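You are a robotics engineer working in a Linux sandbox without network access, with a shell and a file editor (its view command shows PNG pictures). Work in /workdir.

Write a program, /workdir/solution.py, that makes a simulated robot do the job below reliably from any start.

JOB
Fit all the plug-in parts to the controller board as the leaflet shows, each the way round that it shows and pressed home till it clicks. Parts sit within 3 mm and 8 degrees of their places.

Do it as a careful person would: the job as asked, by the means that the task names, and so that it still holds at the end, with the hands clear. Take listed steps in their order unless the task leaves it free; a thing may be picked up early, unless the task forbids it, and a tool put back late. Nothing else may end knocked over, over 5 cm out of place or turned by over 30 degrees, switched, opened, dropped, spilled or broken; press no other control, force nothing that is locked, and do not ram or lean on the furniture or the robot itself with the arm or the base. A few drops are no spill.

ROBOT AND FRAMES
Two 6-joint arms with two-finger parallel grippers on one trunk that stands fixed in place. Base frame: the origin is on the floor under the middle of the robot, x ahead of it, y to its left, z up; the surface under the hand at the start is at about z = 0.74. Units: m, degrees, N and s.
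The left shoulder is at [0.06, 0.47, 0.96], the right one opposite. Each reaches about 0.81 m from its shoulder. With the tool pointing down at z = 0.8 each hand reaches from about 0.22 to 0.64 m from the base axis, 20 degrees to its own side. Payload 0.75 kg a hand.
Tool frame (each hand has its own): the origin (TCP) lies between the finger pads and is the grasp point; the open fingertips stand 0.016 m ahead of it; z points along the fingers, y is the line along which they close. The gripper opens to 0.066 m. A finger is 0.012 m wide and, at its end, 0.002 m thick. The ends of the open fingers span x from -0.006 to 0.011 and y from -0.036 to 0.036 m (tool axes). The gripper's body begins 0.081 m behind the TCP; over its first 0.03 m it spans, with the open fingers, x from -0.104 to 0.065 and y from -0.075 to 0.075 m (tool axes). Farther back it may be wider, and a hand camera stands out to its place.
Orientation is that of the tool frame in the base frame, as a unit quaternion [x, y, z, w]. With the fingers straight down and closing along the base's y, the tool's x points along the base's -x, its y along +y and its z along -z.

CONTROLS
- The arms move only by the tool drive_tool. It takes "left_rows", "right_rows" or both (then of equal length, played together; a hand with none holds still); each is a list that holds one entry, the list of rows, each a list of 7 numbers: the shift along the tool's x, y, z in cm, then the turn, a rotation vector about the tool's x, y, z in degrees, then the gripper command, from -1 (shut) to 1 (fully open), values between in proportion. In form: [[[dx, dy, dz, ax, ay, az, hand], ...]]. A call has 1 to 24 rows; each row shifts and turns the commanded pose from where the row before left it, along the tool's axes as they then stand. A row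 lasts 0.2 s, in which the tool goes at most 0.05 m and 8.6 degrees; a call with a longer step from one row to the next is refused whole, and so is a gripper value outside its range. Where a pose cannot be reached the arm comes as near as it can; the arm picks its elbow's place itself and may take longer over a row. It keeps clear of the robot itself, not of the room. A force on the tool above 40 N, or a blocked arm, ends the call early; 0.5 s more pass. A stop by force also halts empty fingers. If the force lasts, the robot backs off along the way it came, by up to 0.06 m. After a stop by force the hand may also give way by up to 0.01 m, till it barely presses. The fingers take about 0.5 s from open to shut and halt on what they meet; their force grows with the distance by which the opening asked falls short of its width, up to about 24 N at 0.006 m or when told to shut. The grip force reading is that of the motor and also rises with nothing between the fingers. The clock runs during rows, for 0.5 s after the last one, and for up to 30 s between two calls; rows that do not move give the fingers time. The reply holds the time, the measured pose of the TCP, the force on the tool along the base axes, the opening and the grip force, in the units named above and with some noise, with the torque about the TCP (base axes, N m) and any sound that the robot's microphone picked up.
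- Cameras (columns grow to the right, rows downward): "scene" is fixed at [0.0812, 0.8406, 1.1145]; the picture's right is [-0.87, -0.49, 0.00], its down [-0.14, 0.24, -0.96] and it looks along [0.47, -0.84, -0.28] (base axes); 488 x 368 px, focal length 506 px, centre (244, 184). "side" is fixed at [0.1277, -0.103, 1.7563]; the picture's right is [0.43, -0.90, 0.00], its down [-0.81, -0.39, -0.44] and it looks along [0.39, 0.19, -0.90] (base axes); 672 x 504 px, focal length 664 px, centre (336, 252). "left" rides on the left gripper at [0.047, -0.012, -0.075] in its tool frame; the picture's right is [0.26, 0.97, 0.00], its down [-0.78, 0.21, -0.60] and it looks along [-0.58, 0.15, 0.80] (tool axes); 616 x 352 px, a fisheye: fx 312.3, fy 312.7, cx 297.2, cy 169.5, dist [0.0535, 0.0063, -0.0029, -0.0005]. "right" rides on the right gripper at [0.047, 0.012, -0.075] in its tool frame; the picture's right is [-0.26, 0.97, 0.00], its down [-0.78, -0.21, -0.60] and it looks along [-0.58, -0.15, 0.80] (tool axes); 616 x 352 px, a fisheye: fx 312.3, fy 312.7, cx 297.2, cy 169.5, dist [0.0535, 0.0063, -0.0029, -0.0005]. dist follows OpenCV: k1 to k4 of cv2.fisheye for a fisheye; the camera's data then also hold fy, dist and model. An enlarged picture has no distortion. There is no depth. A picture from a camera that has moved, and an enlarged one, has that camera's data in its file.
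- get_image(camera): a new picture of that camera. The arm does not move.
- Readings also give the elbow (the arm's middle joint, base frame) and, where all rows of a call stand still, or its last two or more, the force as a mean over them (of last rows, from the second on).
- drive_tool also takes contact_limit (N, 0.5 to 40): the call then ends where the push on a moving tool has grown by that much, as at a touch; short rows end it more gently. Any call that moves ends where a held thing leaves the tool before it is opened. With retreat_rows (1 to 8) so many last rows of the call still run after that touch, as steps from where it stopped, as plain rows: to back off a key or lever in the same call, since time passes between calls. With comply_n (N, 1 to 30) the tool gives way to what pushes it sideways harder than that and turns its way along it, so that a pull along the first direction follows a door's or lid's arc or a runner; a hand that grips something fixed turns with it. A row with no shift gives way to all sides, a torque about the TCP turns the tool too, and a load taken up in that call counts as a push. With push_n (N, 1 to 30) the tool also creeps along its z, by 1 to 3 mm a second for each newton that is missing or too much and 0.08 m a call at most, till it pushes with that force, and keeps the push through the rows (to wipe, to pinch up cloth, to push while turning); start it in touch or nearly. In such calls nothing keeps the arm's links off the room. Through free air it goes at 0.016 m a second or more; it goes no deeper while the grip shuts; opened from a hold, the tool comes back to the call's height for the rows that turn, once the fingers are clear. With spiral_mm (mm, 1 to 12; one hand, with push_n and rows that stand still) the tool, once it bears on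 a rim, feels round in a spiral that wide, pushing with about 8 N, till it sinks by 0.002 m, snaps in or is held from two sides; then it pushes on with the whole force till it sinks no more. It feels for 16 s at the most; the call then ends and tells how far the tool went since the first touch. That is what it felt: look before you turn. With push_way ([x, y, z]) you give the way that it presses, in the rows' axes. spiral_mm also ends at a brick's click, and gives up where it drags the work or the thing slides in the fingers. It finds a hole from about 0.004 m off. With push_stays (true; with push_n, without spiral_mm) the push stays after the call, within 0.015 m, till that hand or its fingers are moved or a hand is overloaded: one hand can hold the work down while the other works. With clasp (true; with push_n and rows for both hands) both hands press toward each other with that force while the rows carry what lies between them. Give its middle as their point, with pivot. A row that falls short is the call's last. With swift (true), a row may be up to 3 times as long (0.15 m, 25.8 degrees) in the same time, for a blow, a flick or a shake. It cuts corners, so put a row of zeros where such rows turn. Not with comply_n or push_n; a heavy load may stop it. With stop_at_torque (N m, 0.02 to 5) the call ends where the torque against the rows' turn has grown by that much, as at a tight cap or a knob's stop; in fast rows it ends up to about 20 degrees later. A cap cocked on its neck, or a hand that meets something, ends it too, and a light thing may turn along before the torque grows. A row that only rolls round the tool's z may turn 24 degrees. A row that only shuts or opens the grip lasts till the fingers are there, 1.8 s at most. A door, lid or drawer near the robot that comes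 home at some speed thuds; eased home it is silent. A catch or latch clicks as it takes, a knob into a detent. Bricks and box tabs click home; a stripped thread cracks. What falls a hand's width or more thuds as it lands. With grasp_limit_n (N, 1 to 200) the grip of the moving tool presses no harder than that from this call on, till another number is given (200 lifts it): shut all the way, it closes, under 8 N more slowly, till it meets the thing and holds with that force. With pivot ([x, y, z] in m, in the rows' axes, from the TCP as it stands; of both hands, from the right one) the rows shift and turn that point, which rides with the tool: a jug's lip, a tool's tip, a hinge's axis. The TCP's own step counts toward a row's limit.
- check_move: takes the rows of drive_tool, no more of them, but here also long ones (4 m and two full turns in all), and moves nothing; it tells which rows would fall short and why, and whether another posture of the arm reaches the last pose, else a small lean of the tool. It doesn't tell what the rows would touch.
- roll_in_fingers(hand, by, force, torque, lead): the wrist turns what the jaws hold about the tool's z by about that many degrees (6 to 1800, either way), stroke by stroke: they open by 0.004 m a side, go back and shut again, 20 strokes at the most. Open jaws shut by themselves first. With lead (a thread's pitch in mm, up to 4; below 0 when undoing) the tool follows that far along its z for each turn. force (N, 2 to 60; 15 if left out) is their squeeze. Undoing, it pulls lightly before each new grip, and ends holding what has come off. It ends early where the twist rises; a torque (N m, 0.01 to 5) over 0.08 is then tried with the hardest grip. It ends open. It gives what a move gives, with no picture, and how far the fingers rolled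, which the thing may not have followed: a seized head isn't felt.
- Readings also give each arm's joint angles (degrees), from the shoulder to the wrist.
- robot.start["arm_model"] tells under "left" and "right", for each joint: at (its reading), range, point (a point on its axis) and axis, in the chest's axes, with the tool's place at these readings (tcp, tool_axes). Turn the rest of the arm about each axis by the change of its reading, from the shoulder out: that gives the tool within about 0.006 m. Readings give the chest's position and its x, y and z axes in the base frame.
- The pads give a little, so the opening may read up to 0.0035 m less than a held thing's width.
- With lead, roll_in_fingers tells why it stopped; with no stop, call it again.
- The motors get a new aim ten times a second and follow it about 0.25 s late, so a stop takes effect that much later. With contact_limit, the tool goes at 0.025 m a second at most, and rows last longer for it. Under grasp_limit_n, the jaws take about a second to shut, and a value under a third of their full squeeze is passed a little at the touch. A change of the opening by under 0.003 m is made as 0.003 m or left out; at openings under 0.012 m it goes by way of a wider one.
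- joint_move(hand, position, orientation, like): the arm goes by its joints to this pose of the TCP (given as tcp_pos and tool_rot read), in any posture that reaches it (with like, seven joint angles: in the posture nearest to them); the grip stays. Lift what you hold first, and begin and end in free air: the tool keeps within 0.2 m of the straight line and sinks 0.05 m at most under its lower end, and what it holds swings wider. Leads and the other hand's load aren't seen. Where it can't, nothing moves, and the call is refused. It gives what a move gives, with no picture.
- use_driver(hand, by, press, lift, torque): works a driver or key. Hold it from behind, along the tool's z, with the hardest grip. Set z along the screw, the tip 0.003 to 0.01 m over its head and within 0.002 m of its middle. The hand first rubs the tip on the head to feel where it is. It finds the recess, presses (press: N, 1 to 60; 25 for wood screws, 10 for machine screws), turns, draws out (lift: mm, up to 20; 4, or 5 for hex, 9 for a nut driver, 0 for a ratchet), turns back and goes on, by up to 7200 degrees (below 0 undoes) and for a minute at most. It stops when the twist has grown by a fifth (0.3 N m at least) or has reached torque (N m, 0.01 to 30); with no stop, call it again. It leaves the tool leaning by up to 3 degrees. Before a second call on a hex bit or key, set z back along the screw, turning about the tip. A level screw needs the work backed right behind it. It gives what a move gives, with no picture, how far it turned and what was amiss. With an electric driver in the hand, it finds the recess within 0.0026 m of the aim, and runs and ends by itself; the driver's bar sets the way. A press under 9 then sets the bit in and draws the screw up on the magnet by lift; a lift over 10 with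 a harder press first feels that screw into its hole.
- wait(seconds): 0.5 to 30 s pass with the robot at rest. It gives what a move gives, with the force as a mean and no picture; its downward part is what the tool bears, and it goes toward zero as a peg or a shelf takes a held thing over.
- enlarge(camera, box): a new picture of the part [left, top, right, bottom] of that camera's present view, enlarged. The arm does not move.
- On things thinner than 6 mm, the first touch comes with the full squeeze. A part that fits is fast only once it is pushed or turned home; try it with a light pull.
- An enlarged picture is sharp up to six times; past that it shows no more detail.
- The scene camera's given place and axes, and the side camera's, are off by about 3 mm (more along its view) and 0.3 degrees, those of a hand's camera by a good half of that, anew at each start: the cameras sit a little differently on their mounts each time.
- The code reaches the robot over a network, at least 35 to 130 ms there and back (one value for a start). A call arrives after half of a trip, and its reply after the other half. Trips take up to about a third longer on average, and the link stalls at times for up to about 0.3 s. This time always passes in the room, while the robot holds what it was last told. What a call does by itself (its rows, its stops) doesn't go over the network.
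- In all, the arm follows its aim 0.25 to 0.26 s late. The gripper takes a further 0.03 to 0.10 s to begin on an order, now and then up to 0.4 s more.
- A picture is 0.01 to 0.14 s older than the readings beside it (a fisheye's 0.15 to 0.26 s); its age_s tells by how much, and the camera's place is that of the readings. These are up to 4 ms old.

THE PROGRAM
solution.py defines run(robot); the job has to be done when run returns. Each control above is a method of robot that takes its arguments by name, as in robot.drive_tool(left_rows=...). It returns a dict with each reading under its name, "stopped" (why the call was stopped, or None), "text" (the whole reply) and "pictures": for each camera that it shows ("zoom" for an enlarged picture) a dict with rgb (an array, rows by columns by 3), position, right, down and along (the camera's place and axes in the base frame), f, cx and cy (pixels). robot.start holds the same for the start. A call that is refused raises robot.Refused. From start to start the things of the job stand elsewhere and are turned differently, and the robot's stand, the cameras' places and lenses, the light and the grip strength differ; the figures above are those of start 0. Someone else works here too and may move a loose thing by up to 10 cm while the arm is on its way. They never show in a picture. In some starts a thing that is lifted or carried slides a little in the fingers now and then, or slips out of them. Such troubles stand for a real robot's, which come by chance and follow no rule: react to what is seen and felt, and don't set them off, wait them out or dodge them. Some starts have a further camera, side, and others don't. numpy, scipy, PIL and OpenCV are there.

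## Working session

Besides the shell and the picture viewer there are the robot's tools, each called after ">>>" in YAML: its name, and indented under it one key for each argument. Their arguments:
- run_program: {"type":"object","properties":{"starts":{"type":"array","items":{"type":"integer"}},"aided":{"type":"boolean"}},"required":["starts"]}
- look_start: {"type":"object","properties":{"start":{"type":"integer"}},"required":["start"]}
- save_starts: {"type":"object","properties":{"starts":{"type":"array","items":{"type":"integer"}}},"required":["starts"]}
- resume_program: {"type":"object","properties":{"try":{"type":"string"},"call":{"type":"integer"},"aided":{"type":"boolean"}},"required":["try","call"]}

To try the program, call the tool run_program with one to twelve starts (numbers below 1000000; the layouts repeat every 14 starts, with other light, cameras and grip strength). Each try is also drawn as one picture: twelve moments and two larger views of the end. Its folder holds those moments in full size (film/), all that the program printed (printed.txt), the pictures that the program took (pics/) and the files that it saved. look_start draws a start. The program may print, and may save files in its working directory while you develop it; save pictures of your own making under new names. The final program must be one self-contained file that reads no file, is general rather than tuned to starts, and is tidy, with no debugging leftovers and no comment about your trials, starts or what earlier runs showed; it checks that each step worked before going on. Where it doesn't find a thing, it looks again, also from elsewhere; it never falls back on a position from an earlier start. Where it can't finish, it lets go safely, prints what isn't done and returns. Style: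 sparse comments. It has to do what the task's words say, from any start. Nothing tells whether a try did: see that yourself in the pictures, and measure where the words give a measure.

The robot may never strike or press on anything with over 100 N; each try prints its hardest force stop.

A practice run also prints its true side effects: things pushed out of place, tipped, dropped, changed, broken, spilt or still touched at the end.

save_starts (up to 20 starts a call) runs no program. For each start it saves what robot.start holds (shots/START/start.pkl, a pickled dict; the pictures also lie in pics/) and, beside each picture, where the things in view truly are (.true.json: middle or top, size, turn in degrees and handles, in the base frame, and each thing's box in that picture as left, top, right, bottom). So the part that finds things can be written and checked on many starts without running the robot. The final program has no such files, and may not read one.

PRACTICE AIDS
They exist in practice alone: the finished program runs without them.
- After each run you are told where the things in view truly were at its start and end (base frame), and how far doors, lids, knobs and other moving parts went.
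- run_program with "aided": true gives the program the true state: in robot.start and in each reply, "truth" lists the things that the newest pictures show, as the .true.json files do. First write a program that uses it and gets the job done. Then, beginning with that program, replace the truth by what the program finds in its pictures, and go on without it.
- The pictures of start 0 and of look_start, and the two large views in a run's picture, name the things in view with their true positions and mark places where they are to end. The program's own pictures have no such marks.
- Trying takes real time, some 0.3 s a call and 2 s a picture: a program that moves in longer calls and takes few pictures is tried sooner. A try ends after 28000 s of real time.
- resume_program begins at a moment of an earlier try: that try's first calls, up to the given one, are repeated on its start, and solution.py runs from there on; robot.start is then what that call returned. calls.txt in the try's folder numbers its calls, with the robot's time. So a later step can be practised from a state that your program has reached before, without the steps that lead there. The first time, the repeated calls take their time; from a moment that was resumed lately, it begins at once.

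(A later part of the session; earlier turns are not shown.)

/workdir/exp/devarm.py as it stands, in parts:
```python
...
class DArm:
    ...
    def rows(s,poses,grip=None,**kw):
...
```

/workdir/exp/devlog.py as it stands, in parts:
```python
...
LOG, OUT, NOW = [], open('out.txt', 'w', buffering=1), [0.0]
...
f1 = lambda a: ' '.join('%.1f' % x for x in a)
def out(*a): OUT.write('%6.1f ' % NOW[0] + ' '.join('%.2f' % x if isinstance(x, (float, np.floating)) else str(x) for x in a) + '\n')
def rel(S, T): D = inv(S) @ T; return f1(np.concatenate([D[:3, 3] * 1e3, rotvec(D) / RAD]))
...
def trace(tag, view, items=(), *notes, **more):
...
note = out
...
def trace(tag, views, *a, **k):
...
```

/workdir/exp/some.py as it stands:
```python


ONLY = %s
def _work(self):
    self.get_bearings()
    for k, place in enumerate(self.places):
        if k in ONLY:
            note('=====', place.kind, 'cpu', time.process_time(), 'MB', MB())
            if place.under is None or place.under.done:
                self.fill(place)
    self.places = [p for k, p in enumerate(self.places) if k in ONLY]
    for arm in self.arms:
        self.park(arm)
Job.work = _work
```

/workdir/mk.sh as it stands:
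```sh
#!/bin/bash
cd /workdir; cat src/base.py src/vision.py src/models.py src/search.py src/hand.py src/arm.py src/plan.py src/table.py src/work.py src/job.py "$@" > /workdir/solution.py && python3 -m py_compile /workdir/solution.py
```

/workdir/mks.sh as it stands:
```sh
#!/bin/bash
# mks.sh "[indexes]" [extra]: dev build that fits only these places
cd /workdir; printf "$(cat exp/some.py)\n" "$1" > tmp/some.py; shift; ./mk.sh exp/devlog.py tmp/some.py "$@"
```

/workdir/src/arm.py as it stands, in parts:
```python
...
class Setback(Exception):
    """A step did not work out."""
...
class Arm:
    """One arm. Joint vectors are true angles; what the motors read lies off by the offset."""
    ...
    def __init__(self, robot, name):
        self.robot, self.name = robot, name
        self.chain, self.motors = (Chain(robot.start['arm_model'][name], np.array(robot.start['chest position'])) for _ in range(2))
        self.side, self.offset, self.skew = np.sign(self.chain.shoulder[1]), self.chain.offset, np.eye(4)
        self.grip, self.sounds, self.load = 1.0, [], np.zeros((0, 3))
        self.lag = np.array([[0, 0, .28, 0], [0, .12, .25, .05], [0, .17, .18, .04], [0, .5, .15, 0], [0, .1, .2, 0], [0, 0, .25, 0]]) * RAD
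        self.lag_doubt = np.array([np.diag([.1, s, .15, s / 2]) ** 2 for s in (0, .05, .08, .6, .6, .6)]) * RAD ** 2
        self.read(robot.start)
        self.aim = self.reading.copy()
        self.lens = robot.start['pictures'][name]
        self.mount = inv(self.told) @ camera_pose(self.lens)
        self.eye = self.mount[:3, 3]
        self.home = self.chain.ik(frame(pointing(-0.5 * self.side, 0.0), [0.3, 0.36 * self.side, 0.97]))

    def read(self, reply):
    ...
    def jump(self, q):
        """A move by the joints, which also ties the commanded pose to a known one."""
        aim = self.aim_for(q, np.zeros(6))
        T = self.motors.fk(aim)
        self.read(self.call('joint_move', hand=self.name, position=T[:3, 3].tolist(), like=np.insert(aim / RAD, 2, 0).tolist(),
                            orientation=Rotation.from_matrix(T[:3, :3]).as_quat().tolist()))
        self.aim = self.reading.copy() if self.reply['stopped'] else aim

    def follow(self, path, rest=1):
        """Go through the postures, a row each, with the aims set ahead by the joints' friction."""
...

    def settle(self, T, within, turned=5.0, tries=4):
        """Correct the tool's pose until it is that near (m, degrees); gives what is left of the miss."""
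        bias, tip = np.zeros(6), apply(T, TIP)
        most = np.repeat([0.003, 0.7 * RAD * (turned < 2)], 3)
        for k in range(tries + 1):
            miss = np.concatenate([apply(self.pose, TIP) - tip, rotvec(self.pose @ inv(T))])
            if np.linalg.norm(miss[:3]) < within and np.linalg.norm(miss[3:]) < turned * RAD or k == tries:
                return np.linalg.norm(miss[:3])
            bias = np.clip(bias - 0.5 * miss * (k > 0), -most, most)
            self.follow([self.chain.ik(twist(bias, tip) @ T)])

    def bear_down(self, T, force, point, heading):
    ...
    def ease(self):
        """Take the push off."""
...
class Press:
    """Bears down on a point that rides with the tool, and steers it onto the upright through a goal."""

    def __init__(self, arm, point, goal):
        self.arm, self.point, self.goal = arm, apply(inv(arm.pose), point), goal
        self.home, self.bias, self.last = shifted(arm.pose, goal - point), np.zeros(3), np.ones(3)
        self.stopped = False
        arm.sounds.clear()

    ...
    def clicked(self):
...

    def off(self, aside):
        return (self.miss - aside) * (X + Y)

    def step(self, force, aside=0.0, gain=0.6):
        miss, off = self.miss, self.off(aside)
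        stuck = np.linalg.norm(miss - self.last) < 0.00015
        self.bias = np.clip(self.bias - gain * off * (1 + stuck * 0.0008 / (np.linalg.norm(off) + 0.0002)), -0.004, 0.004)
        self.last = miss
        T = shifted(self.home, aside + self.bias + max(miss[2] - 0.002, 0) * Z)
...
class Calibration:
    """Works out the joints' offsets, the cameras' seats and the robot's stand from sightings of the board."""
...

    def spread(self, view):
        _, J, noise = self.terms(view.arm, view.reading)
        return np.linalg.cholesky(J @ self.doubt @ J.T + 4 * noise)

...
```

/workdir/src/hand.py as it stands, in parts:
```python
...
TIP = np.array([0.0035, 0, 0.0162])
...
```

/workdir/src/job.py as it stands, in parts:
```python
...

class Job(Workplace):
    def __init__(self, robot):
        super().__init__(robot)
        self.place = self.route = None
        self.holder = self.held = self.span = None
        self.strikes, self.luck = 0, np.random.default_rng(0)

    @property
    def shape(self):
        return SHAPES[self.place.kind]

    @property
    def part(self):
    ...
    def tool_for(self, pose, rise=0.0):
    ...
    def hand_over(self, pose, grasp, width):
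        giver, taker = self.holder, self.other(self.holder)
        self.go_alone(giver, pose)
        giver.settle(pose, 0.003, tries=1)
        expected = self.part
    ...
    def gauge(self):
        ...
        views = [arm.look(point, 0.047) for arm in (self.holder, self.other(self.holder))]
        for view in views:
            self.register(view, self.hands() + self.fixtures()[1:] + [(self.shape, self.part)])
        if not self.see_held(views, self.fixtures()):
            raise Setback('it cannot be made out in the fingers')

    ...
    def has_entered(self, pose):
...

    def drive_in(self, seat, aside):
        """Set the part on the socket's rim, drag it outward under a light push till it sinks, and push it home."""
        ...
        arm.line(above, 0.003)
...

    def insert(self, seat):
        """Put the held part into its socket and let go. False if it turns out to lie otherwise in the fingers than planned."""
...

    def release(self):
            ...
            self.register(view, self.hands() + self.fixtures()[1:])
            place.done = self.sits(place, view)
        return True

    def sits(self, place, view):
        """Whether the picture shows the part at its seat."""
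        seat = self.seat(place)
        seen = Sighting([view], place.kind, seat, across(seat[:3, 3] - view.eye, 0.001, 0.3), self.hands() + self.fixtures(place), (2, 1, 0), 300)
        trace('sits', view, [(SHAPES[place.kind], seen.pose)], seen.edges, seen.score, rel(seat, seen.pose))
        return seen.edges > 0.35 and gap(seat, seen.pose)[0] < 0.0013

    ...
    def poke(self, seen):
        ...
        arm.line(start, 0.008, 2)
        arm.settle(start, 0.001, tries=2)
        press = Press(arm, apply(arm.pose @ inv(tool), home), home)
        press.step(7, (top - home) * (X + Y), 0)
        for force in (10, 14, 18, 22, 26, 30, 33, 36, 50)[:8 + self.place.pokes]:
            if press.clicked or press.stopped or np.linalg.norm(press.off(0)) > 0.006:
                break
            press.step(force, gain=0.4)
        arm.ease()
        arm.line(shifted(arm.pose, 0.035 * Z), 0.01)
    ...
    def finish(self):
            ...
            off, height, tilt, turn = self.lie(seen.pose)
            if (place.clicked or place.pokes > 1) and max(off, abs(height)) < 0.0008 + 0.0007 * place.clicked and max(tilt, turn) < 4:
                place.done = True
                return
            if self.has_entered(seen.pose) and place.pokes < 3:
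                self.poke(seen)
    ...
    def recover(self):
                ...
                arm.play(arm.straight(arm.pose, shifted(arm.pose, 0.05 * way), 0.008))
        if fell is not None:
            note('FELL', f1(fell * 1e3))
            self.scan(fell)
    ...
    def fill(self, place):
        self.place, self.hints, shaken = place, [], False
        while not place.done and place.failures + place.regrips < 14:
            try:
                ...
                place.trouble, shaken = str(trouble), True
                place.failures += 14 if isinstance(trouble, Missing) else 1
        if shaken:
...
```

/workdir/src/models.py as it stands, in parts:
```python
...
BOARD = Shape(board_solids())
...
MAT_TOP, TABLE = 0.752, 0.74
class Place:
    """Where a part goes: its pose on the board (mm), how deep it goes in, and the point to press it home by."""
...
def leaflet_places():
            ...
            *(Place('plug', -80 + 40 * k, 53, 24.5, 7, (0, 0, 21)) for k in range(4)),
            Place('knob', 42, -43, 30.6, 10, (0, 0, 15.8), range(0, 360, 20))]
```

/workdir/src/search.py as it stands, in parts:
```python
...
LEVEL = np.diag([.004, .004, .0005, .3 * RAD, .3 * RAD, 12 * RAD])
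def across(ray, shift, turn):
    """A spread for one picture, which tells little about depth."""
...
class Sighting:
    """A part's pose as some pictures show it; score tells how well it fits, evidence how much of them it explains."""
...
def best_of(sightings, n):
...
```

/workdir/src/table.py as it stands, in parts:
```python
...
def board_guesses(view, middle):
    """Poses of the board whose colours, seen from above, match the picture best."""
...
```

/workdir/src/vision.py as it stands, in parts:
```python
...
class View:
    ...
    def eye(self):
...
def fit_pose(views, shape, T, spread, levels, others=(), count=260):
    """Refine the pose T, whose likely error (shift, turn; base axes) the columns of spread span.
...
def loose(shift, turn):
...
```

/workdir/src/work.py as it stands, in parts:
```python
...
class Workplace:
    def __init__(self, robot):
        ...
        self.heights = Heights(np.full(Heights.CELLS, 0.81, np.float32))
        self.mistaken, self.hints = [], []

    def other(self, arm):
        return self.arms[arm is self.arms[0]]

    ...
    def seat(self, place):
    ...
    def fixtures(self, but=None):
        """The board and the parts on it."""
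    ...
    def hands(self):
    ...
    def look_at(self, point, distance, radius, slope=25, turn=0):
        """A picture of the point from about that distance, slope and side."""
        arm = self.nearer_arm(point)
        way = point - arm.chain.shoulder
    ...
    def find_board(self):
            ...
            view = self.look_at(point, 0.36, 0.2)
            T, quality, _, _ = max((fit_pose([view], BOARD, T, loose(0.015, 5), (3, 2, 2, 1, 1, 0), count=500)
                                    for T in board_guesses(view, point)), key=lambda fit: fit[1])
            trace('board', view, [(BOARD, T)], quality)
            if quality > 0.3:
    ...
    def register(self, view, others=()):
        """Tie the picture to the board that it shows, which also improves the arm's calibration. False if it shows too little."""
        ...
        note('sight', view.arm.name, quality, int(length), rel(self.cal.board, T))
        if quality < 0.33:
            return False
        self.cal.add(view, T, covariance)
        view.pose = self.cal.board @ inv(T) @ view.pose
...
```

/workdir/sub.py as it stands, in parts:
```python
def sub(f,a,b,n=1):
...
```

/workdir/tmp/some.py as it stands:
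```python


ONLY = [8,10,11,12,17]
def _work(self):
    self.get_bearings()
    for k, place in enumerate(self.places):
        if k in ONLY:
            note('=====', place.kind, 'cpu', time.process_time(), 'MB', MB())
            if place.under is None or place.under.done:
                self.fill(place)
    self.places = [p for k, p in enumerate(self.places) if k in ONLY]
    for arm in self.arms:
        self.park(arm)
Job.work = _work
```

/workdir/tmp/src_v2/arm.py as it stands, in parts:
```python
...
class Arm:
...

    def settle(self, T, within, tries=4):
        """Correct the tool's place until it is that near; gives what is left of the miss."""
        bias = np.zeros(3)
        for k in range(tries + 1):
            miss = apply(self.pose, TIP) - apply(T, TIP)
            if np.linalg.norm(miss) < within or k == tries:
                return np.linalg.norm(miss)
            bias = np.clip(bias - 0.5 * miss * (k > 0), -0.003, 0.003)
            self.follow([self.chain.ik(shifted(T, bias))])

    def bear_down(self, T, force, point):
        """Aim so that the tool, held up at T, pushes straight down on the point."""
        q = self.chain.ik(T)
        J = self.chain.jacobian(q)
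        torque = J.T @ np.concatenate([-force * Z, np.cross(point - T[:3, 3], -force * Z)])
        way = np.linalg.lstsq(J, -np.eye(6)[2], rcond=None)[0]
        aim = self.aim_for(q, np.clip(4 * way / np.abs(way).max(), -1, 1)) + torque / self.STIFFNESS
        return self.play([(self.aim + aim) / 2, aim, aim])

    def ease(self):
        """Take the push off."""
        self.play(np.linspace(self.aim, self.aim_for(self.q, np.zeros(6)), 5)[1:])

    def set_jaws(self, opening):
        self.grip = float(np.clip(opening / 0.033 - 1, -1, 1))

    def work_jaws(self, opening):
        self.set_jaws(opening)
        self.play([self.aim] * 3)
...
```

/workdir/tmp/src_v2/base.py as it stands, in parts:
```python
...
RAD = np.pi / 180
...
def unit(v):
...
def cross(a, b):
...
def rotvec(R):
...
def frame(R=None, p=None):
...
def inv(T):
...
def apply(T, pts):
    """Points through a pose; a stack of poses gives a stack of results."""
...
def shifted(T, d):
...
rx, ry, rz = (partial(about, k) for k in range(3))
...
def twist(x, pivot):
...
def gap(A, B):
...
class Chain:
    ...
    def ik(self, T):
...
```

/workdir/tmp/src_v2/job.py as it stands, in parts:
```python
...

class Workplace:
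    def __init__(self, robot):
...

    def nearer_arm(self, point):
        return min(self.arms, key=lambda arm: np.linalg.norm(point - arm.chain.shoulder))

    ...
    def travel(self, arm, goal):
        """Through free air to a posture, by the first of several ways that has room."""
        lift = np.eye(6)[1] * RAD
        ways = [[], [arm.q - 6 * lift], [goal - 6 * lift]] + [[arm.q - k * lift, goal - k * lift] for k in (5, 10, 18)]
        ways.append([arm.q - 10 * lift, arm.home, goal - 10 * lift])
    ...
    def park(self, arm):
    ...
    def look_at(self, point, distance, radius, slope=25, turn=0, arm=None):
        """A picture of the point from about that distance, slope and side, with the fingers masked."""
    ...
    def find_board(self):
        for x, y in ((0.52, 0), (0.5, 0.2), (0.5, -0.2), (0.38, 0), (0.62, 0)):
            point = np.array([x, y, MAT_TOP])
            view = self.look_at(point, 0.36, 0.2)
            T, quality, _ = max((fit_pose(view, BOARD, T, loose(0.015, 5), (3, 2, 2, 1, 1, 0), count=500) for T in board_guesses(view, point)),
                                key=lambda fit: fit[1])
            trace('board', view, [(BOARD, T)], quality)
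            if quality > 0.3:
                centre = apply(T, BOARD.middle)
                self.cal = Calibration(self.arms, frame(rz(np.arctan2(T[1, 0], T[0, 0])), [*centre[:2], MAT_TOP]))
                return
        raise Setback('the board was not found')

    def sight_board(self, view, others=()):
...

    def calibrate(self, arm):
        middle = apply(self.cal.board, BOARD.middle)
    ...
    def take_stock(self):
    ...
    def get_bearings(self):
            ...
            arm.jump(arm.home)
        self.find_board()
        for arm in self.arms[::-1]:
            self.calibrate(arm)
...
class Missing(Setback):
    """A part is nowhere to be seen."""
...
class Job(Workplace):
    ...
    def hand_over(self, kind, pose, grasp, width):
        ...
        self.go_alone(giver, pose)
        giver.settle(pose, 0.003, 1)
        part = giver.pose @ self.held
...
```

```bash
cd /workdir; ls runs/028_start0 | head; grep -n "=====" runs/028_start0/out.txt; sed -n '/===== processor/,/===== relay/p' runs/028_start0/out.txt | cut -c1-190 | head -150
```

```text
calls.txt
film
film.png
log.pk
out.txt
pics
printed.txt
solution.py
36: 137.5 ===== processor cpu 7.28 MB 200
83: 255.2 ===== red fuse cpu 19.83 MB 383
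191: 436.6 ===== blue fuse cpu 37.55 MB 481
226: 497.8 ===== relay cpu 45.36 MB 481
281: 652.4 ===== knob cpu 61.32 MB 603
 137.5 ===== processor cpu 7.28 MB 200
 137.5 spot processor 618.0 -180.0 759.0 False 0.51 0.07 0.05 0.05 0.05 0.05
 150.0 #19 part right processor 0.61 0.97 611 0
 150.0 #20 part right processor 0.61 0.97 611 0
 150.0 #21 part right processor 0.61 0.97 611 0
 150.0 pick left inf right inf
 150.0 pick left inf right inf
 150.0 pick left inf right 2.9
 150.0 grasp right 51.70 tilt 20.84 in part 20.00 up 0.0 -0.0 1.0 q 28.2 56.1 56.4 3.0 46.7 -7.6
 161.3 #22 hover right 0.52 0.86 -0.1 0.1 -0.1 -0.1 0.1 0.1
 166.3 settled 0.97 -0.8 -0.3 -0.2 -0.1 -0.2 -0.0
 168.6 grip 51.70 50.20
 170.9 #23 held right 0.62 0.93 170 0.5 -0.3 0.2 0.0 0.4 -0.3 w 50.20
 170.9 direct right inf
 170.9 stop 2.71 across 15.50
 174.7 #24 held right 0.60 0.93 170 -0.1 -0.0 -0.0 -0.0 0.0 -0.0 w 50.20
 178.6 down 0.4 -0.8 0.2 0.1 -0.0 -0.1
 183.3 spot processor 350.6 0.6 747.5 True 0.07 0.05 0.05 0.05 0.05
 203.5 #25 part right processor 0.52 0.86 499 0
 203.5 #26 part right processor 0.52 0.86 499 0
 203.5 #27 part left processor 0.52 0.86 499 0
 203.5 pick left 0.1 right inf
 203.5 grasp left 51.70 tilt 7.14 in part 8.00 up -0.0 -0.0 1.0 q 54.1 52.4 64.3 7.8 64.1 79.7
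 214.9 #28 hover left 0.51 0.91 -0.6 0.1 -0.2 0.0 0.1 0.1
 221.8 settled 0.98 -0.8 -0.5 -0.1 0.0 -0.1 -0.1
 224.1 grip 51.70 50.20
 226.3 #29 held left 0.53 0.93 171 0.6 1.3 -0.4 0.2 0.4 -0.1 w 50.20
 226.3 direct left -0.96
 234.4 insert left tilt 8.39 q 41.3 52.9 55.9 -5.6 64.8 -136.2
 236.1 view right far 0.22 cost 3.33 ray 0.6 0.6 -0.4
 239.5 sight left 0.56 664 -0.0 -0.0 -0.3 -0.1 0.1 -0.0
 239.5 sight right 0.50 1029 -0.1 0.1 0.5 0.0 0.1 -0.0
 239.5 #30 held left 0.51 0.84 258 -0.3 0.3 0.7 1.3 -0.6 0.0 w 50.20
 239.5 #31 held right 0.51 0.84 258 -0.3 0.3 0.7 1.3 -0.6 0.0 w 50.20
 241.7 above 0.7 -0.0 0.8 0.2 -0.2 -0.1
 241.7 above 0.7 -0.0 0.8 0.2 -0.2 -0.1
 242.9   step 7 to -1.0 0.0 bias 0.0 0.0 miss -1.4 0.3 5.9 F 1.3 -0.9 5.4 rot 0.1 0.1 -0.1 sh 53.0
 244.2   step 7 to 0.0 0.0 bias 0.8 -0.2 miss -1.0 0.1 5.4 F -8.4 -0.9 9.4 rot 0.3 0.3 -0.1 sh 53.9
 245.4   step 7 to 0.0 0.0 bias 1.4 -0.3 miss -1.0 -0.1 4.3 F -10.6 -0.4 10.0 rot 0.3 0.5 -0.1 sh 54.1
 246.7   step 11 to 0.0 0.0 bias 1.8 -0.2 miss -0.6 -0.2 3.3 F -11.3 -0.6 13.6 rot 0.5 0.6 0.0 sh 54.7
 247.9   step 15 to 0.0 0.0 bias 2.1 -0.1 miss 0.2 -0.1 2.4 F -4.2 -1.2 17.7 rot 0.3 0.5 -0.1 sh 55.2
 249.2   step 19 to 0.0 0.0 bias 2.0 -0.1 miss 0.6 0.3 0.9 F -2.9 -1.7 20.4 rot 0.2 0.2 -0.0 sh 55.7
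 250.4 !! left snap 
 250.4   step 23 to 0.0 0.0 bias 1.8 -0.2 miss 0.7 0.2 -0.8 F 1.1 -0.1 21.3 rot 0.1 -0.0 -0.1 sh 55.9
 251.8 after True 0.2 0.3 -0.5 0.0 0.0 -0.2
 255.2 sight right 0.48 977 -0.0 0.1 0.1 0.0 0.1 -0.0
 255.2 #32 sits right 0.58 0.92 -0.1 0.6 0.7 -0.2 0.6 -0.5
 255.2 ===== red fuse cpu 19.83 MB 383
 255.2 spot red fuse 499.0 -127.0 759.0 False 0.63 0.52
 255.2 TIGHT left -14.51
 272.1 #33 part right red fuse 0.72 1.12 224 0
 272.1 #34 part right red fuse 0.72 1.12 224 0
 272.1 #35 part right red fuse 0.72 1.12 224 0
 272.1 pick left inf right inf
 272.1 pick left inf right inf
 272.1 pick left inf right 8.5
 272.1 pick left inf right 10.0
 272.1 grasp right 19.00 tilt 2.20 in part 92.00 up 0.0 1.0 0.0 q 38.7 55.8 55.6 1.7 67.2 -46.5
 281.2 #36 hover right 0.68 1.09 -0.0 0.1 0.3 0.0 -0.0 0.0
 288.0 settled 0.64 -0.2 -0.5 -0.4 -0.0 -0.0 0.1
 290.3 grip 19.00 18.20
 292.5 #37 held right 0.56 0.96 44 -0.0 0.1 0.6 -0.9 -0.2 -0.1 w 18.20
 292.5 direct right inf
 292.5 stop 6.58 across 13.89
 298.3 #38 held right 0.62 1.02 49 -0.1 0.0 -0.9 2.8 1.1 1.3 w 18.20
 302.4 down 2.5 1.9 1.1 0.2 -0.3 0.3
 307.1 spot red fuse 352.0 -0.5 744.5 True 0.52
 316.5 #39 part right red fuse 0.70 1.08 219 0
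 316.5 #40 part right red fuse 0.70 1.08 219 0
 316.5 #41 part right red fuse 0.70 1.08 219 0
 316.5 pick left inf right 4.1
 316.5 pick left inf right 5.6
 316.5 pick left 8.3 right 4.1
 316.5 grasp right 19.00 tilt 38.09 in part 52.00 up -0.0 -1.0 -0.0 q 45.6 51.7 75.9 49.0 50.8 -103.9
 326.3 #42 hover right 0.57 0.89 -0.3 0.0 0.0 -0.1 0.0 -0.0
 334.3 settled 2.30 -0.1 -1.8 -1.4 0.4 -0.7 0.4
 336.6 grip 19.00 17.80
 338.9 #43 held right 0.81 1.23 43 -0.3 -1.1 -0.5 0.5 0.4 -0.4 w 17.80
 338.9 direct right 2.41
 344.5 insert right tilt 50.79 q 47.9 60.6 54.9 -59.1 41.6 -94.2
 346.1 view left far 0.22 cost 4.05 ray -0.1 -0.9 -0.5
 351.3 sight right 0.51 254 0.0 0.1 0.1 -0.0 -0.1 -0.0
 351.3 sight left 0.48 630 0.1 0.1 -0.1 0.1 -0.1 0.1
 351.3 #44 held right 0.60 0.97 58 -0.0 0.2 -1.8 -1.2 0.2 0.2 w 17.80
 351.3 #45 held left 0.60 0.97 58 -0.0 0.2 -1.8 -1.2 0.2 0.2 w 17.80
 353.1 above 0.8 2.1 0.9 0.0 -0.4 0.3
 354.2 above 1.2 0.7 -0.5 -0.2 -0.2 -0.2
 355.4   step 7 to -1.0 -0.0 bias 0.0 0.0 miss -1.9 -1.4 6.5 F -5.9 -0.9 7.4 rot -0.6 -0.0 0.2 sh 59.7
 356.7   step 7 to 0.0 0.0 bias 1.1 0.8 miss 0.5 -1.4 5.9 F -9.8 -2.1 9.8 rot -0.7 -0.1 0.1 sh 60.7
 357.9   step 11 to 0.0 0.0 bias 0.9 1.4 miss 1.0 -1.6 5.7 F -5.1 -1.5 12.3 rot -0.6 -0.4 -0.1 sh 61.1
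 359.1   step 15 to 0.0 0.0 bias 0.6 2.0 miss 1.1 -1.6 5.7 F 1.1 0.4 12.8 rot -0.7 -0.6 0.1 sh 61.4
 360.6 sight right 0.48 225 -0.0 0.1 -0.0 0.0 0.0 -0.0
 360.6 sight left 0.46 675 -0.2 0.4 -0.2 0.1 -0.1 0.1
 360.6 #46 held right 0.55 0.94 55 0.9 -2.1 1.3 -6.8 -4.3 -1.7 w 17.80
 360.6 #47 held left 0.55 0.94 55 0.9 -2.1 1.3 -6.8 -4.3 -1.7 w 17.80
 360.6 after False 1.7 -0.8 6.8 -6.4 -5.6 -1.6
 363.9 sight right 0.55 245 0.0 0.2 0.1 -0.1 -0.1 -0.0
 363.9 sight left 0.49 655 -0.1 0.2 -0.1 0.0 -0.1 0.1
 363.9 #48 held right 0.59 0.97 61 -0.3 0.6 -0.3 2.6 2.4 1.4 w 17.80
 363.9 #49 held left 0.59 0.97 61 -0.3 0.6 -0.3 2.6 2.4 1.4 w 17.80
 365.7 above 1.8 1.6 -0.2 0.1 -0.1 0.1
 367.8 above 0.4 0.8 -0.4 0.1 -0.1 0.2
 369.1   step 7 to -1.0 -0.3 bias 0.0 0.0 miss -0.8 -1.0 6.9 F -0.9 1.3 7.6 rot -0.2 -0.1 0.2 sh 58.9
 370.3   step 7 to 0.0 -0.3 bias 0.5 0.4 miss -0.5 -1.1 6.8 F -7.9 -1.9 10.1 rot -0.2 -0.1 0.2 sh 59.7
 371.5   step 7 to 0.0 -0.3 bias 0.7 0.9 miss -0.1 -1.3 6.8 F -9.2 -1.5 9.9 rot -0.1 -0.2 0.1 sh 59.8
 372.8   step 7 to 0.0 -0.3 bias 0.8 1.5 miss 0.5 -1.6 6.7 F -9.9 -1.9 10.1 rot -0.2 -0.3 0.0 sh 59.8
 374.1   step 7 to 0.0 -0.3 bias 0.5 2.3 miss 0.5 -1.7 6.7 F -6.2 -2.0 9.6 rot -0.2 -0.3 -0.1 sh 59.8
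 375.4   step 7 to 0.0 -0.3 bias 0.1 3.5 miss 0.5 -1.6 6.7 F -3.8 -0.6 9.4 rot -0.3 -0.2 -0.2 sh 59.8
 376.6   step 7 to 0.0 -0.3 bias -0.4 4.7 miss 0.5 -1.6 6.7 F -3.4 -1.3 8.3 rot -0.3 -0.2 -0.2 sh 59.8
 377.9   step 7 to 0.0 -0.3 bias -0.8 5.6 miss 0.5 -1.6 6.7 F 0.1 -0.9 8.7 rot -0.4 -0.2 -0.2 sh 59.7
 379.1   step 7 to 0.0 -0.3 bias -0.8 5.6 miss 0.4 -1.5 6.7 F -1.2 -1.0 7.7 rot -0.4 -0.2 -0.2 sh 59.7
 380.4   step 7 to 0.0 -0.3 bias -0.8 5.6 miss 0.5 -1.6 6.7 F -5.3 -2.6 9.3 rot -0.3 -0.2 -0.4 sh 59.7
 381.6   step 11 to 0.0 -0.3 bias -0.8 5.6 miss 0.5 -1.6 6.6 F -1.8 -0.9 11.5 rot -0.3 -0.5 -0.4 sh 60.1
 382.9   step 15 to 0.0 0.0 bias -0.8 5.6 miss 0.6 -1.6 6.5 F 3.3 -0.5 12.8 rot -0.4 -0.7 -0.2 sh 60.5
 384.3 sight right 0.42 196 0.0 0.1 -0.0 -0.0 -0.1 -0.0
 384.3 sight left 0.46 660 0.0 0.2 -0.3 0.1 -0.1 0.0
 384.3 #50 held right 0.57 0.95 58 0.5 -1.5 0.5 -4.3 -2.1 -1.0 w 18.20
 384.3 #51 held left 0.57 0.95 58 0.5 -1.5 0.5 -4.3 -2.1 -1.0 w 18.20
 384.3 after False 1.7 -0.4 6.8 -3.6 -2.6 -1.1
 387.4 sight right 0.55 230 -0.3 0.0 -0.1 -0.1 -0.1 -0.0
 387.4 sight left 0.49 654 -0.1 0.2 0.1 0.0 -0.0 0.0
 387.4 #52 held right 0.59 0.97 60 -0.1 0.6 0.0 1.8 1.4 1.1 w 17.80
 387.4 #53 held left 0.59 0.97 60 -0.1 0.6 0.0 1.8 1.4 1.1 w 17.80
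 389.2 above 1.3 0.8 -1.0 0.1 -0.1 0.3
 389.2 above 1.3 0.8 -1.0 0.1 -0.1 0.3
 390.5   step 7 to -1.1 0.8 bias 0.0 0.0 miss -2.0 -1.1 7.3 F -1.9 0.0 7.2 rot -0.2 -0.0 -0.2 sh 59.2
 391.8   step 7 to -0.1 0.8 bias 1.1 1.2 miss -0.2 -0.5 5.6 F -6.2 -1.6 8.0 rot -0.4 0.2 -0.4 sh 60.0
 393.1   step 11 to -0.1 0.8 bias 1.1 1.7 miss 0.6 -0.7 5.2 F -3.6 1.0 10.7 rot -0.3 -0.3 -0.3 sh 60.7
 394.4   step 15 to 0.0 0.0 bias 0.9 2.0 miss 0.2 -0.9 3.1 F 1.2 -0.5 12.8 rot -0.9 -0.3 -0.0 sh 61.0
 395.6   step 19 to 0.0 0.0 bias 0.8 2.3 miss 0.8 -1.3 2.7 F -5.2 -0.8 18.2 rot -0.8 -0.7 0.1 sh 62.0
 397.1 sight right 0.38 198 -0.2 0.1 0.3 -0.1 -0.0 0.0
 397.1 sight left 0.48 614 -0.0 0.2 -0.2 0.1 -0.0 0.0
 397.1 #54 held right 0.56 0.92 49 0.1 -1.7 0.6 -4.3 -0.4 -1.2 w 18.20
 397.1 #55 held left 0.56 0.92 49 0.1 -1.7 0.6 -4.3 -0.4 -1.2 w 18.20
 397.1 after False 0.7 -0.6 3.2 -3.5 -1.5 -0.9
 413.6 sight right 0.66 702 -0.4 0.2 -0.2 -0.1 -0.1 -0.0
 413.6 sight right 0.65 1310 0.7 0.1 -0.1 0.1 -0.1 0.0
 413.6 sight right 0.64 1033 0.1 0.1 -0.2 0.2 -0.0 0.0
 413.6 #56 examine right 0.80 1.20 0.1 -0.4 3.2 -2.6 1.0 0.8
 413.6 #57 examine right 0.80 1.20 0.1 -0.4 3.2 -2.6 1.0 0.8
 413.6 #58 examine right 0.80 1.20 0.1 -0.4 3.2 -2.6 1.0 0.8
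 413.6 poke right tilt 35.00 q 36.3 56.7 52.9 7.5 35.8 -102.5
 419.8   step 7 to 0.2 -0.6 bias 0.0 0.0 miss 0.7 -1.1 4.3 F 3.0 0.3 7.6 rot 0.2 -0.2 -0.1 sh 56.4
 421.0   step 10 to 0.0 0.0 bias -0.3 0.4 miss 0.6 -1.0 4.3 F 1.5 0.1 8.4 rot 0.1 -0.2 -0.1 sh 56.5
 422.2   step 14 to 0.0 0.0 bias -0.6 1.1 miss 0.1 -0.9 4.0 F 0.1 -1.1 13.5 rot 0.4 -0.3 -0.3 sh 57.0
 423.5   step 18 to 0.0 0.0 bias -0.7 1.4 miss -0.1 -1.0 3.8 F -2.6 -0.3 18.3 rot 0.5 -0.2 -0.6 sh 57.9
 424.7   step 22 to 0.0 0.0 bias -0.7 1.8 miss -0.4 -1.1 3.7 F -5.5 -0.3 21.6 rot 0.2 -0.1 -0.8 sh 58.7
 426.0 !! right snap 
 426.0   step 26 to 0.0 0.0 bias -0.5 2.2 miss -0.4 -0.6 0.6 F -2.8 -1.0 24.0 rot 0.3 -0.1 -0.7 sh 59.5
 436.6 sight right 0.61 919 -0.3 0.3 -0.5 0.1 -0.0 0.0
```

```bash
cd /workdir; cp -r src tmp/src_v3; cat sub.py lint.py | head -40; cat > tmp/ed1.py <<'EOF'
from sub import sub
sub('models', "Place('knob', 42, -43, 30.6, 10, (0, 0, 15.8)", "Place('knob', 42, -43, 28.4, 12.2, (0, 0, 15.8)")

# ---- arm
sub('arm', "self.grip, self.sounds, self.load = 1.0, [], np.zeros((0, 3))", "self.grip, self.sounds, self.load, self.adrift = 1.0, [], np.zeros((0, 3)), False")
sub('arm', """                self.aim = self.reading.copy()
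                return False
        return True
""", """                self.aim, self.adrift = self.reading.copy(), True
                return False
        return True
""")
sub('arm', """        self.aim = self.reading.copy() if self.reply['stopped'] else aim
""", """        self.adrift = bool(self.reply['stopped'])
        self.aim = self.reading.copy() if self.adrift else aim
""")
sub('arm', """    def settle(self, T, within, turned=5.0, tries=4):
        \"\"\"Correct the tool's pose until it is that near (m, degrees); gives what is left of the miss.\"\"\"
        bias, tip = np.zeros(6), apply(T, TIP)
        most = np.repeat([0.003, 0.7 * RAD * (turned < 2)], 3)
        for k in range(tries + 1):
            miss = np.concatenate([apply(self.pose, TIP) - tip, rotvec(self.pose @ inv(T))])
            if np.linalg.norm(miss[:3]) < within and np.linalg.norm(miss[3:]) < turned * RAD or k == tries:
                return np.linalg.norm(miss[:3])
            bias = np.clip(bias - 0.5 * miss * (k > 0), -most, most)
            self.follow([self.chain.ik(twist(bias, tip) @ T)])
""", """    def settle(self, T, within, tries=4):
        \"\"\"Correct the fingertips' place until it is that near; gives what is left of the miss.\"\"\"
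        bias = np.zeros(3)
        for k in range(tries + 1):
            miss = apply(self.pose, TIP) - apply(T, TIP)
            if np.linalg.norm(miss) < within or k == tries:
                return np.linalg.norm(miss)
            bias = np.clip(bias - 0.5 * miss * (k > 0), -0.003, 0.003)
            self.follow([self.chain.ik(shifted(T, bias))])

    def bearing(self, point):
        \"\"\"The ways outward, sideways and up at a point, as rows.\"\"\"
        outward = unit((point - self.chain.shoulder) * (X + Y))
        return np.array([outward, np.cross(Z, outward), Z])

    def come_down(self, T, point, bias):
        \"\"\"Come down to T the same way again and again, each time set off against the miss, till the point stands true.\"\"\"
        ways = self.bearing(point)
        steps = np.array([(0, 2, 3), (0, 2, 6), (0, 0, 6), (0, 0, 4), (0, 0, 2), (0, 0, 0)]) / 1000 @ ways
        for k in range(8):
            self.follow(self.chain.ik(shifted(twist(bias, point) @ T, steps)))
            miss = np.r_[apply(self.pose @ inv(T), point) - point, rotvec(self.pose @ inv(T))]
            note('  down', f1(ways @ miss[:3] * 1e3), 'rot', f1(ways @ miss[3:] / RAD), 'bias', f1(ways @ bias[:3] * 1e3), f1(ways @ bias[3:] / RAD))
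            if np.all(np.abs(np.r_[ways @ miss[:3] * 1000, miss[3:] / RAD]) < np.array([0.5, 0.3, 1.2, 1.2, 1.2, 0.6]) * (1 + k / 8)):
                break
            most = np.repeat([0.004, RAD], 3)
            bias[:] = np.clip(bias - miss * np.repeat([max(0.85 ** (2 * k + 1), 0.5), 0.5], 3), -most, most)
""")
sub('arm', """    def __init__(self, arm, point, goal):
        self.arm, self.point, self.goal = arm, apply(inv(arm.pose), point), goal
        self.home, self.bias, self.last = shifted(arm.pose, goal - point), np.zeros(3), np.ones(3)
""", """    def __init__(self, arm, point, goal, bias=0.0):
        self.arm, self.point, self.goal, self.ways = arm, apply(inv(arm.pose), point), goal, arm.bearing(goal)
        self.home, self.bias, self.last = shifted(arm.pose, goal - point), bias + np.zeros(3), np.ones(3)
""")
sub('arm', """    def off(self, aside):
        return (self.miss - aside) * (X + Y)

    def step(self, force, aside=0.0, gain=0.6):
        miss, off = self.miss, self.off(aside)
        stuck = np.linalg.norm(miss - self.last) < 0.00015
        self.bias = np.clip(self.bias - gain * off * (1 + stuck * 0.0008 / (np.linalg.norm(off) + 0.0002)), -0.004, 0.004)
""", """    def off(self, aside=0.0):
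        return (self.miss - aside) * (X + Y)

    def step(self, force, aside=0.0, gain=0.4):
        miss, off = self.miss, self.off(aside)
        stuck = np.linalg.norm(miss - self.last) < 0.00015
        self.bias = np.clip(self.bias - gain * off * (1 + stuck * 0.0008 / (np.linalg.norm(off) + 0.0002)), -0.003, 0.003)
""")
sub('arm', """    def spread(self, view):""", """    def move_board(self, T):
        self.sightings = [(arm, reading, seen @ inv(self.board) @ T, cov) for arm, reading, seen, cov in self.sightings]
        self.board = T

    def spread(self, view):""")

# ---- work
sub('work', """        self.mistaken, self.hints = [], []

    def other""", """        self.mistaken, self.hints = [], []
        self.came_last, self.board_lost = self.arms[0], False

    def other""")
sub('work', """        return min(self.arms, key=lambda arm: np.linalg.norm(point - arm.chain.shoulder))""",
 """        return min(self.arms, key=lambda arm: np.linalg.norm(point - arm.chain.shoulder) + len(arm.load))""")
sub('work', "def nearer_arm(self, point):", "def free_arm(self, point):")
sub('work', "arm = self.nearer_arm(point)", "arm = self.free_arm(point)")
sub('work', """        lift = np.eye(6)[1] * RAD
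""", """        if arm.adrift:
            arm.jump(arm.q)
        lift, self.came_last = np.eye(6)[1] * RAD, arm
""")
sub('work', """        for x, y in ((0.52, 0), (0.5, 0.2), (0.5, -0.2), (0.38, 0), (0.62, 0)):
            point = np.array([x, y, MAT_TOP])
            view = self.look_at(point, 0.36, 0.2)
            T, quality, _, _ = max((fit_pose([view], BOARD, T, loose(0.015, 5), (3, 2, 2, 1, 1, 0), count=500)
                                    for T in board_guesses(view, point)), key=lambda fit: fit[1])
            trace('board', view, [(BOARD, T)], quality)
            if quality > 0.3:
                centre = apply(T, BOARD.middle)
                self.cal = Calibration(self.arms, frame(rz(np.arctan2(T[1, 0], T[0, 0])), [*centre[:2], MAT_TOP]))
                return
        raise Setback('the board was not found')
""", """        for x, y in ((0.52, 0), (0.5, 0.2), (0.5, -0.2), (0.38, 0), (0.62, 0)):
            point = np.array([x, y, MAT_TOP])
            view = self.look_at(point, 0.36, 0.2)
            guesses, others = [*board_guesses(view, point)], self.fixtures()[1:] if self.cal else []
            T, quality, _, _ = max((fit_pose([view], BOARD, T, loose(0.015, 5), (3, 2, 2, 1, 1, 0), count=500) for T in guesses), key=lambda fit: fit[1])
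            trace('board', view, [(BOARD, T)], quality)
            if quality > 0.3:
                return laid_flat(T)
        raise Setback('the board was not found')
""".replace("""            guesses, others = [*board_guesses(view, point)], self.fixtures()[1:] if self.cal else []
            T, quality, _, _ = max((fit_pose([view], BOARD, T, loose(0.015, 5), (3, 2, 2, 1, 1, 0), count=500) for T in guesses), key=lambda fit: fit[1])
""", """            T, quality, _, _ = max((fit_pose([view], BOARD, T, loose(0.015, 5), (3, 2, 2, 1, 1, 0), count=500)
                                    for T in board_guesses(view, point)), key=lambda fit: fit[1])
""") + """
    def check_board(self):
        \"\"\"Look whether the board has been moved, and follow it if so.\"\"\"
        for guess in (lambda: self.cal.board, self.find_board):
            T = guess()
            view = self.look_at(apply(T, BOARD.middle), 0.22, 0.12)
            parts = [(shape, T @ inv(self.cal.board) @ U) for shape, U in self.fixtures()[1:]]
            T, quality, _, _ = fit_pose([view], BOARD, T, LEVEL, (3, 3, 2, 2, 1, 1, 0), parts, 600)
            trace('check', view, [(BOARD, T)], quality, rel(self.cal.board, T))
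            if quality > 0.4:
                break
        off, turned = gap(laid_flat(T), self.cal.board)
        if off > 0.001 or turned > 0.5 * RAD:
            self.cal.move_board(laid_flat(T))
            self.chart.board = self.cal.board
            self.take_stock()
        self.board_lost = False
""")
sub('work', """class Workplace:""", """def laid_flat(T):
    return frame(rz(np.arctan2(T[1, 0], T[0, 0])), [*apply(T, BOARD.middle)[:2], MAT_TOP])


class Workplace:""")
sub('work', """        if quality < 0.33:
            return False
""", """        off, turned = gap(T, self.cal.board)
        if quality < 0.33 or self.chart and (off > 0.0025 or turned > RAD):
            return False
""")
sub('work', """        self.find_board()
        for arm in self.arms[::-1]:""", """        self.cal = Calibration(self.arms, self.find_board())
        for arm in self.arms[::-1]:""")
sub('work', """    def calibrate(self, arm):""", """    def tie(self, views, others):
        \"\"\"Register these pictures, of which some must show the board where it was.\"\"\"
        if not sum(self.register(view, others) for view in views):
            self.board_lost = True
            raise Setback('the board is not seen where it was')

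    def calibrate(self, arm):""")

# ---- job
sub('job', """        for view in views:
            self.register(view, self.hands() + self.fixtures()[1:] + [(self.shape, self.part)])
""", """        self.tie(views, self.hands() + self.fixtures()[1:] + [(self.shape, self.part)])
""")
sub('job', """        for view in views:
            self.register(view, self.fixtures()[1:])
        seen = best_of(""", """        self.tie(views, self.fixtures()[1:])
        seen = best_of(""")
import re
s = open('src/job.py').read()
a, b = s.index("    def drive_in("), s.index("    def insert(")
s = s[:a] + '''    def land(self, seat, aside, bias):
        """Set the part on the socket's rim and drag it outward under a light push; gives the push, if it sank or stands true."""
        arm, depth = self.holder, self.place.depth
        above = shifted(self.tool_for(seat, depth + 0.0017), aside)
        arm.come_down(above, (above @ self.held)[:3, 3], bias)
        press = Press(arm, self.part[:3, 3], seat[:3, 3])
        press.bias = press.ways[0] * (press.ways[0] @ bias[:3])
        for k in range(5):
            press.step(7, aside, 0.5 * (k > 0))
            outward, sideways, _ = press.ways @ press.off(aside)
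            if press.clicked or press.miss[2] < depth - 0.001 or press.miss[2] < depth + 0.0008 and np.hypot(outward, sideways) < 0.0004:
                return press
            if press.stopped or abs(sideways) > 0.0006 or outward > 0.0006:
                break
        arm.ease()
        return None

    def drive_in(self, seat, aside):
        """Bring the part's foot into the socket and push it home; True if it clicked."""
        bias = np.zeros(6)
        press = next(filter(None, (self.land(seat, aside, bias) for _ in range(4))), None)
        if press is None:
            return False
        for force in (11, 15, 19, 23, 27, 30):
            if press.clicked or press.stopped or press.miss[2] < -0.002 or force > 15 and not self.has_entered(self.part):
                break
            press.step(force, aside * (force < 15))
        self.holder.ease()
        return press.clicked

''' + s[b:]
open('src/job.py', 'w').write(s)
sub('job', """            place.done = self.sits(place, view)
        return True
""", """            place.done = self.sits(place, view)
        self.park(self.other(arm))
        return True
""")
sub('job', """        seat = self.seat(place)
        seen = Sighting([view], place.kind, seat, across(""", """        seat = shifted(self.seat(place), 0.0004 * Z)
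        seen = Sighting([view], place.kind, seat, across(""")
sub('job', "gap(seat, seen.pose)[0] < 0.0013", "gap(seat, seen.pose)[0] < 0.0015")
sub('job', """        for force in (10, 14, 18, 22, 26, 30, 33, 36, 50)[:8 + self.place.pokes]:
            if press.clicked or press.stopped or np.linalg.norm(press.off(0)) > 0.006:
                break
            press.step(force, gain=0.4)
""", """        for force in (11, 15, 19, 23, 27, 30, 33, 36, 50)[:7 + self.place.pokes]:
            if press.clicked or press.stopped or np.linalg.norm(press.off()) > 0.006:
                break
            press.step(force)
""")
sub('job', "arm.settle(start, 0.001, tries=2)", "arm.settle(start, 0.001, 2)")
sub('job', "giver.settle(pose, 0.003, tries=1)", "giver.settle(pose, 0.003, 1)")
sub('job', """            if (place.clicked or place.pokes > 1) and max(off, abs(height)) < 0.0008 + 0.0007 * place.clicked and max(tilt, turn) < 4:
                place.done = True
                return
""", """            near = max(off, abs(height)) / 0.001, max(tilt, turn) / 3
            if place.clicked and max(near) < 2.6 or place.pokes > 2 and max(near) < 1.2:
                place.done = True
                return
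""")
sub('job', """        if fell is not None:
            note('FELL'""", """        self.park(self.came_last)
        if self.board_lost:
            self.check_board()
        if fell is not None:
            note('FELL'""")
sub('job', "place.failures + place.regrips < 14:", "place.failures + place.regrips < self.PATIENCE:")
sub('job', "place.failures += 14 if", "place.failures += self.PATIENCE if")
sub('job', """class Job(Workplace):
""", """class Job(Workplace):
    PATIENCE = 14

""")
EOF
python3 tmp/ed1.py
cat >> exp/devlog.py <<'EOF'
Job.PATIENCE = 6
WALL, T0, LIMIT = {}, time.time(), 150 * 60
class Overtime(BaseException): pass
_call = Arm.call
def _c(s, control, **k):
    if time.time() - T0 > LIMIT: raise Overtime()
    t, t0 = time.time(), NOW[0]
    r = _call(s, control, **k)
    w = WALL.setdefault(control, [0, 0.0]); w[0] += 1; w[1] += time.time() - t
    return r
Arm.call = _c
_survey = Workplace.survey
def _s(s, *a):
    p = getattr(s, 'place', None)
    if p is not None:
        p.surveys = getattr(p, 'surveys', 0) + 1
        if p.surveys > 1: raise Missing('dev: not found')
    out('SURVEY'); _survey(s, *a)
Workplace.survey = _s
_fill = Job.fill
def _f(s, place):
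    t, w = NOW[0], time.time()
    _fill(s, place)
    out('RESULT', s.places.index(place), place.kind, 'done' if place.done else 'FAILED ' + place.trouble, 'clicked', place.clicked, 'fail', place.failures, 'regrip', place.regrips, 'pokes', place.pokes, 'sim', int(NOW[0] - t), 'wall', int(time.time() - w))
Job.fill = _f
_run2 = run
def run(robot):
    try: _run2(robot)
    except Overtime: out('OVERTIME')
    out('WALL', int(time.time() - T0), {k: (n, int(t)) for k, (n, t) in WALL.items()})
EOF
./mk.sh exp/devlog.py; python3 lint.py; free -m
```

```text
def sub(f,a,b,n=1):
    f='/workdir/src/%s.py'%f if '/' not in f and '.' not in f else f
    s=open(f).read(); assert s.count(a)>=1,(f,a); assert n==0 or s.count(a)==1,('many',f,a); open(f,'w').write(s.replace(a,b))
import symtable,builtins,ast,sys
src=open('/workdir/solution.py').read(); t=symtable.symtable(src,'s','exec')
top={s.get_name() for s in t.get_symbols() if s.is_assigned() or s.is_imported() or s.is_namespace()}|set(dir(builtins))
used=set()
def walk(t):
    for s in t.get_symbols():
        if s.is_global() and s.is_referenced():
            used.add(s.get_name())
            if s.get_name() not in top: print('undefined',s.get_name(),'in',t.get_name())
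        if t.get_type()=='function' and s.is_local() and not s.is_referenced() and not s.is_parameter() and s.get_name()!='_' and not s.is_cell() if hasattr(s,'is_cell') else False: print('unused local',s.get_name(),t.get_name())
    for c in t.get_children(): walk(c)
walk(t)
tree=ast.parse(src); attrs={n.attr for n in ast.walk(tree) if isinstance(n,ast.Attribute) and isinstance(n.ctx,ast.Load)}; names={n.id for n in ast.walk(tree) if isinstance(n,ast.Name) and isinstance(n.ctx,ast.Load)}
print('unused:',sorted(n for n in top-set(dir(builtins))-names if n!='run'),[n.name for c in ast.walk(tree) if isinstance(c,ast.ClassDef) for n in c.body if isinstance(n,ast.FunctionDef) and n.name not in attrs and n.name[:2]!='__'],
  sorted({n.attr for n in ast.walk(tree) if isinstance(n,ast.Attribute) and isinstance(n.ctx,ast.Store)}-attrs))
unused: ['LOG', 'os', 'wrap'] [] []
               total        used        free      shared  buff/cache   available
Mem:            3984         298        3756          13         107        3685
Swap:              0           0           0
```

```bash
cd /workdir; ./mks.sh "[0,4,13]"; python3 lint.py
```

```text
unused: ['LOG', 'os', 'wrap'] [] []
```

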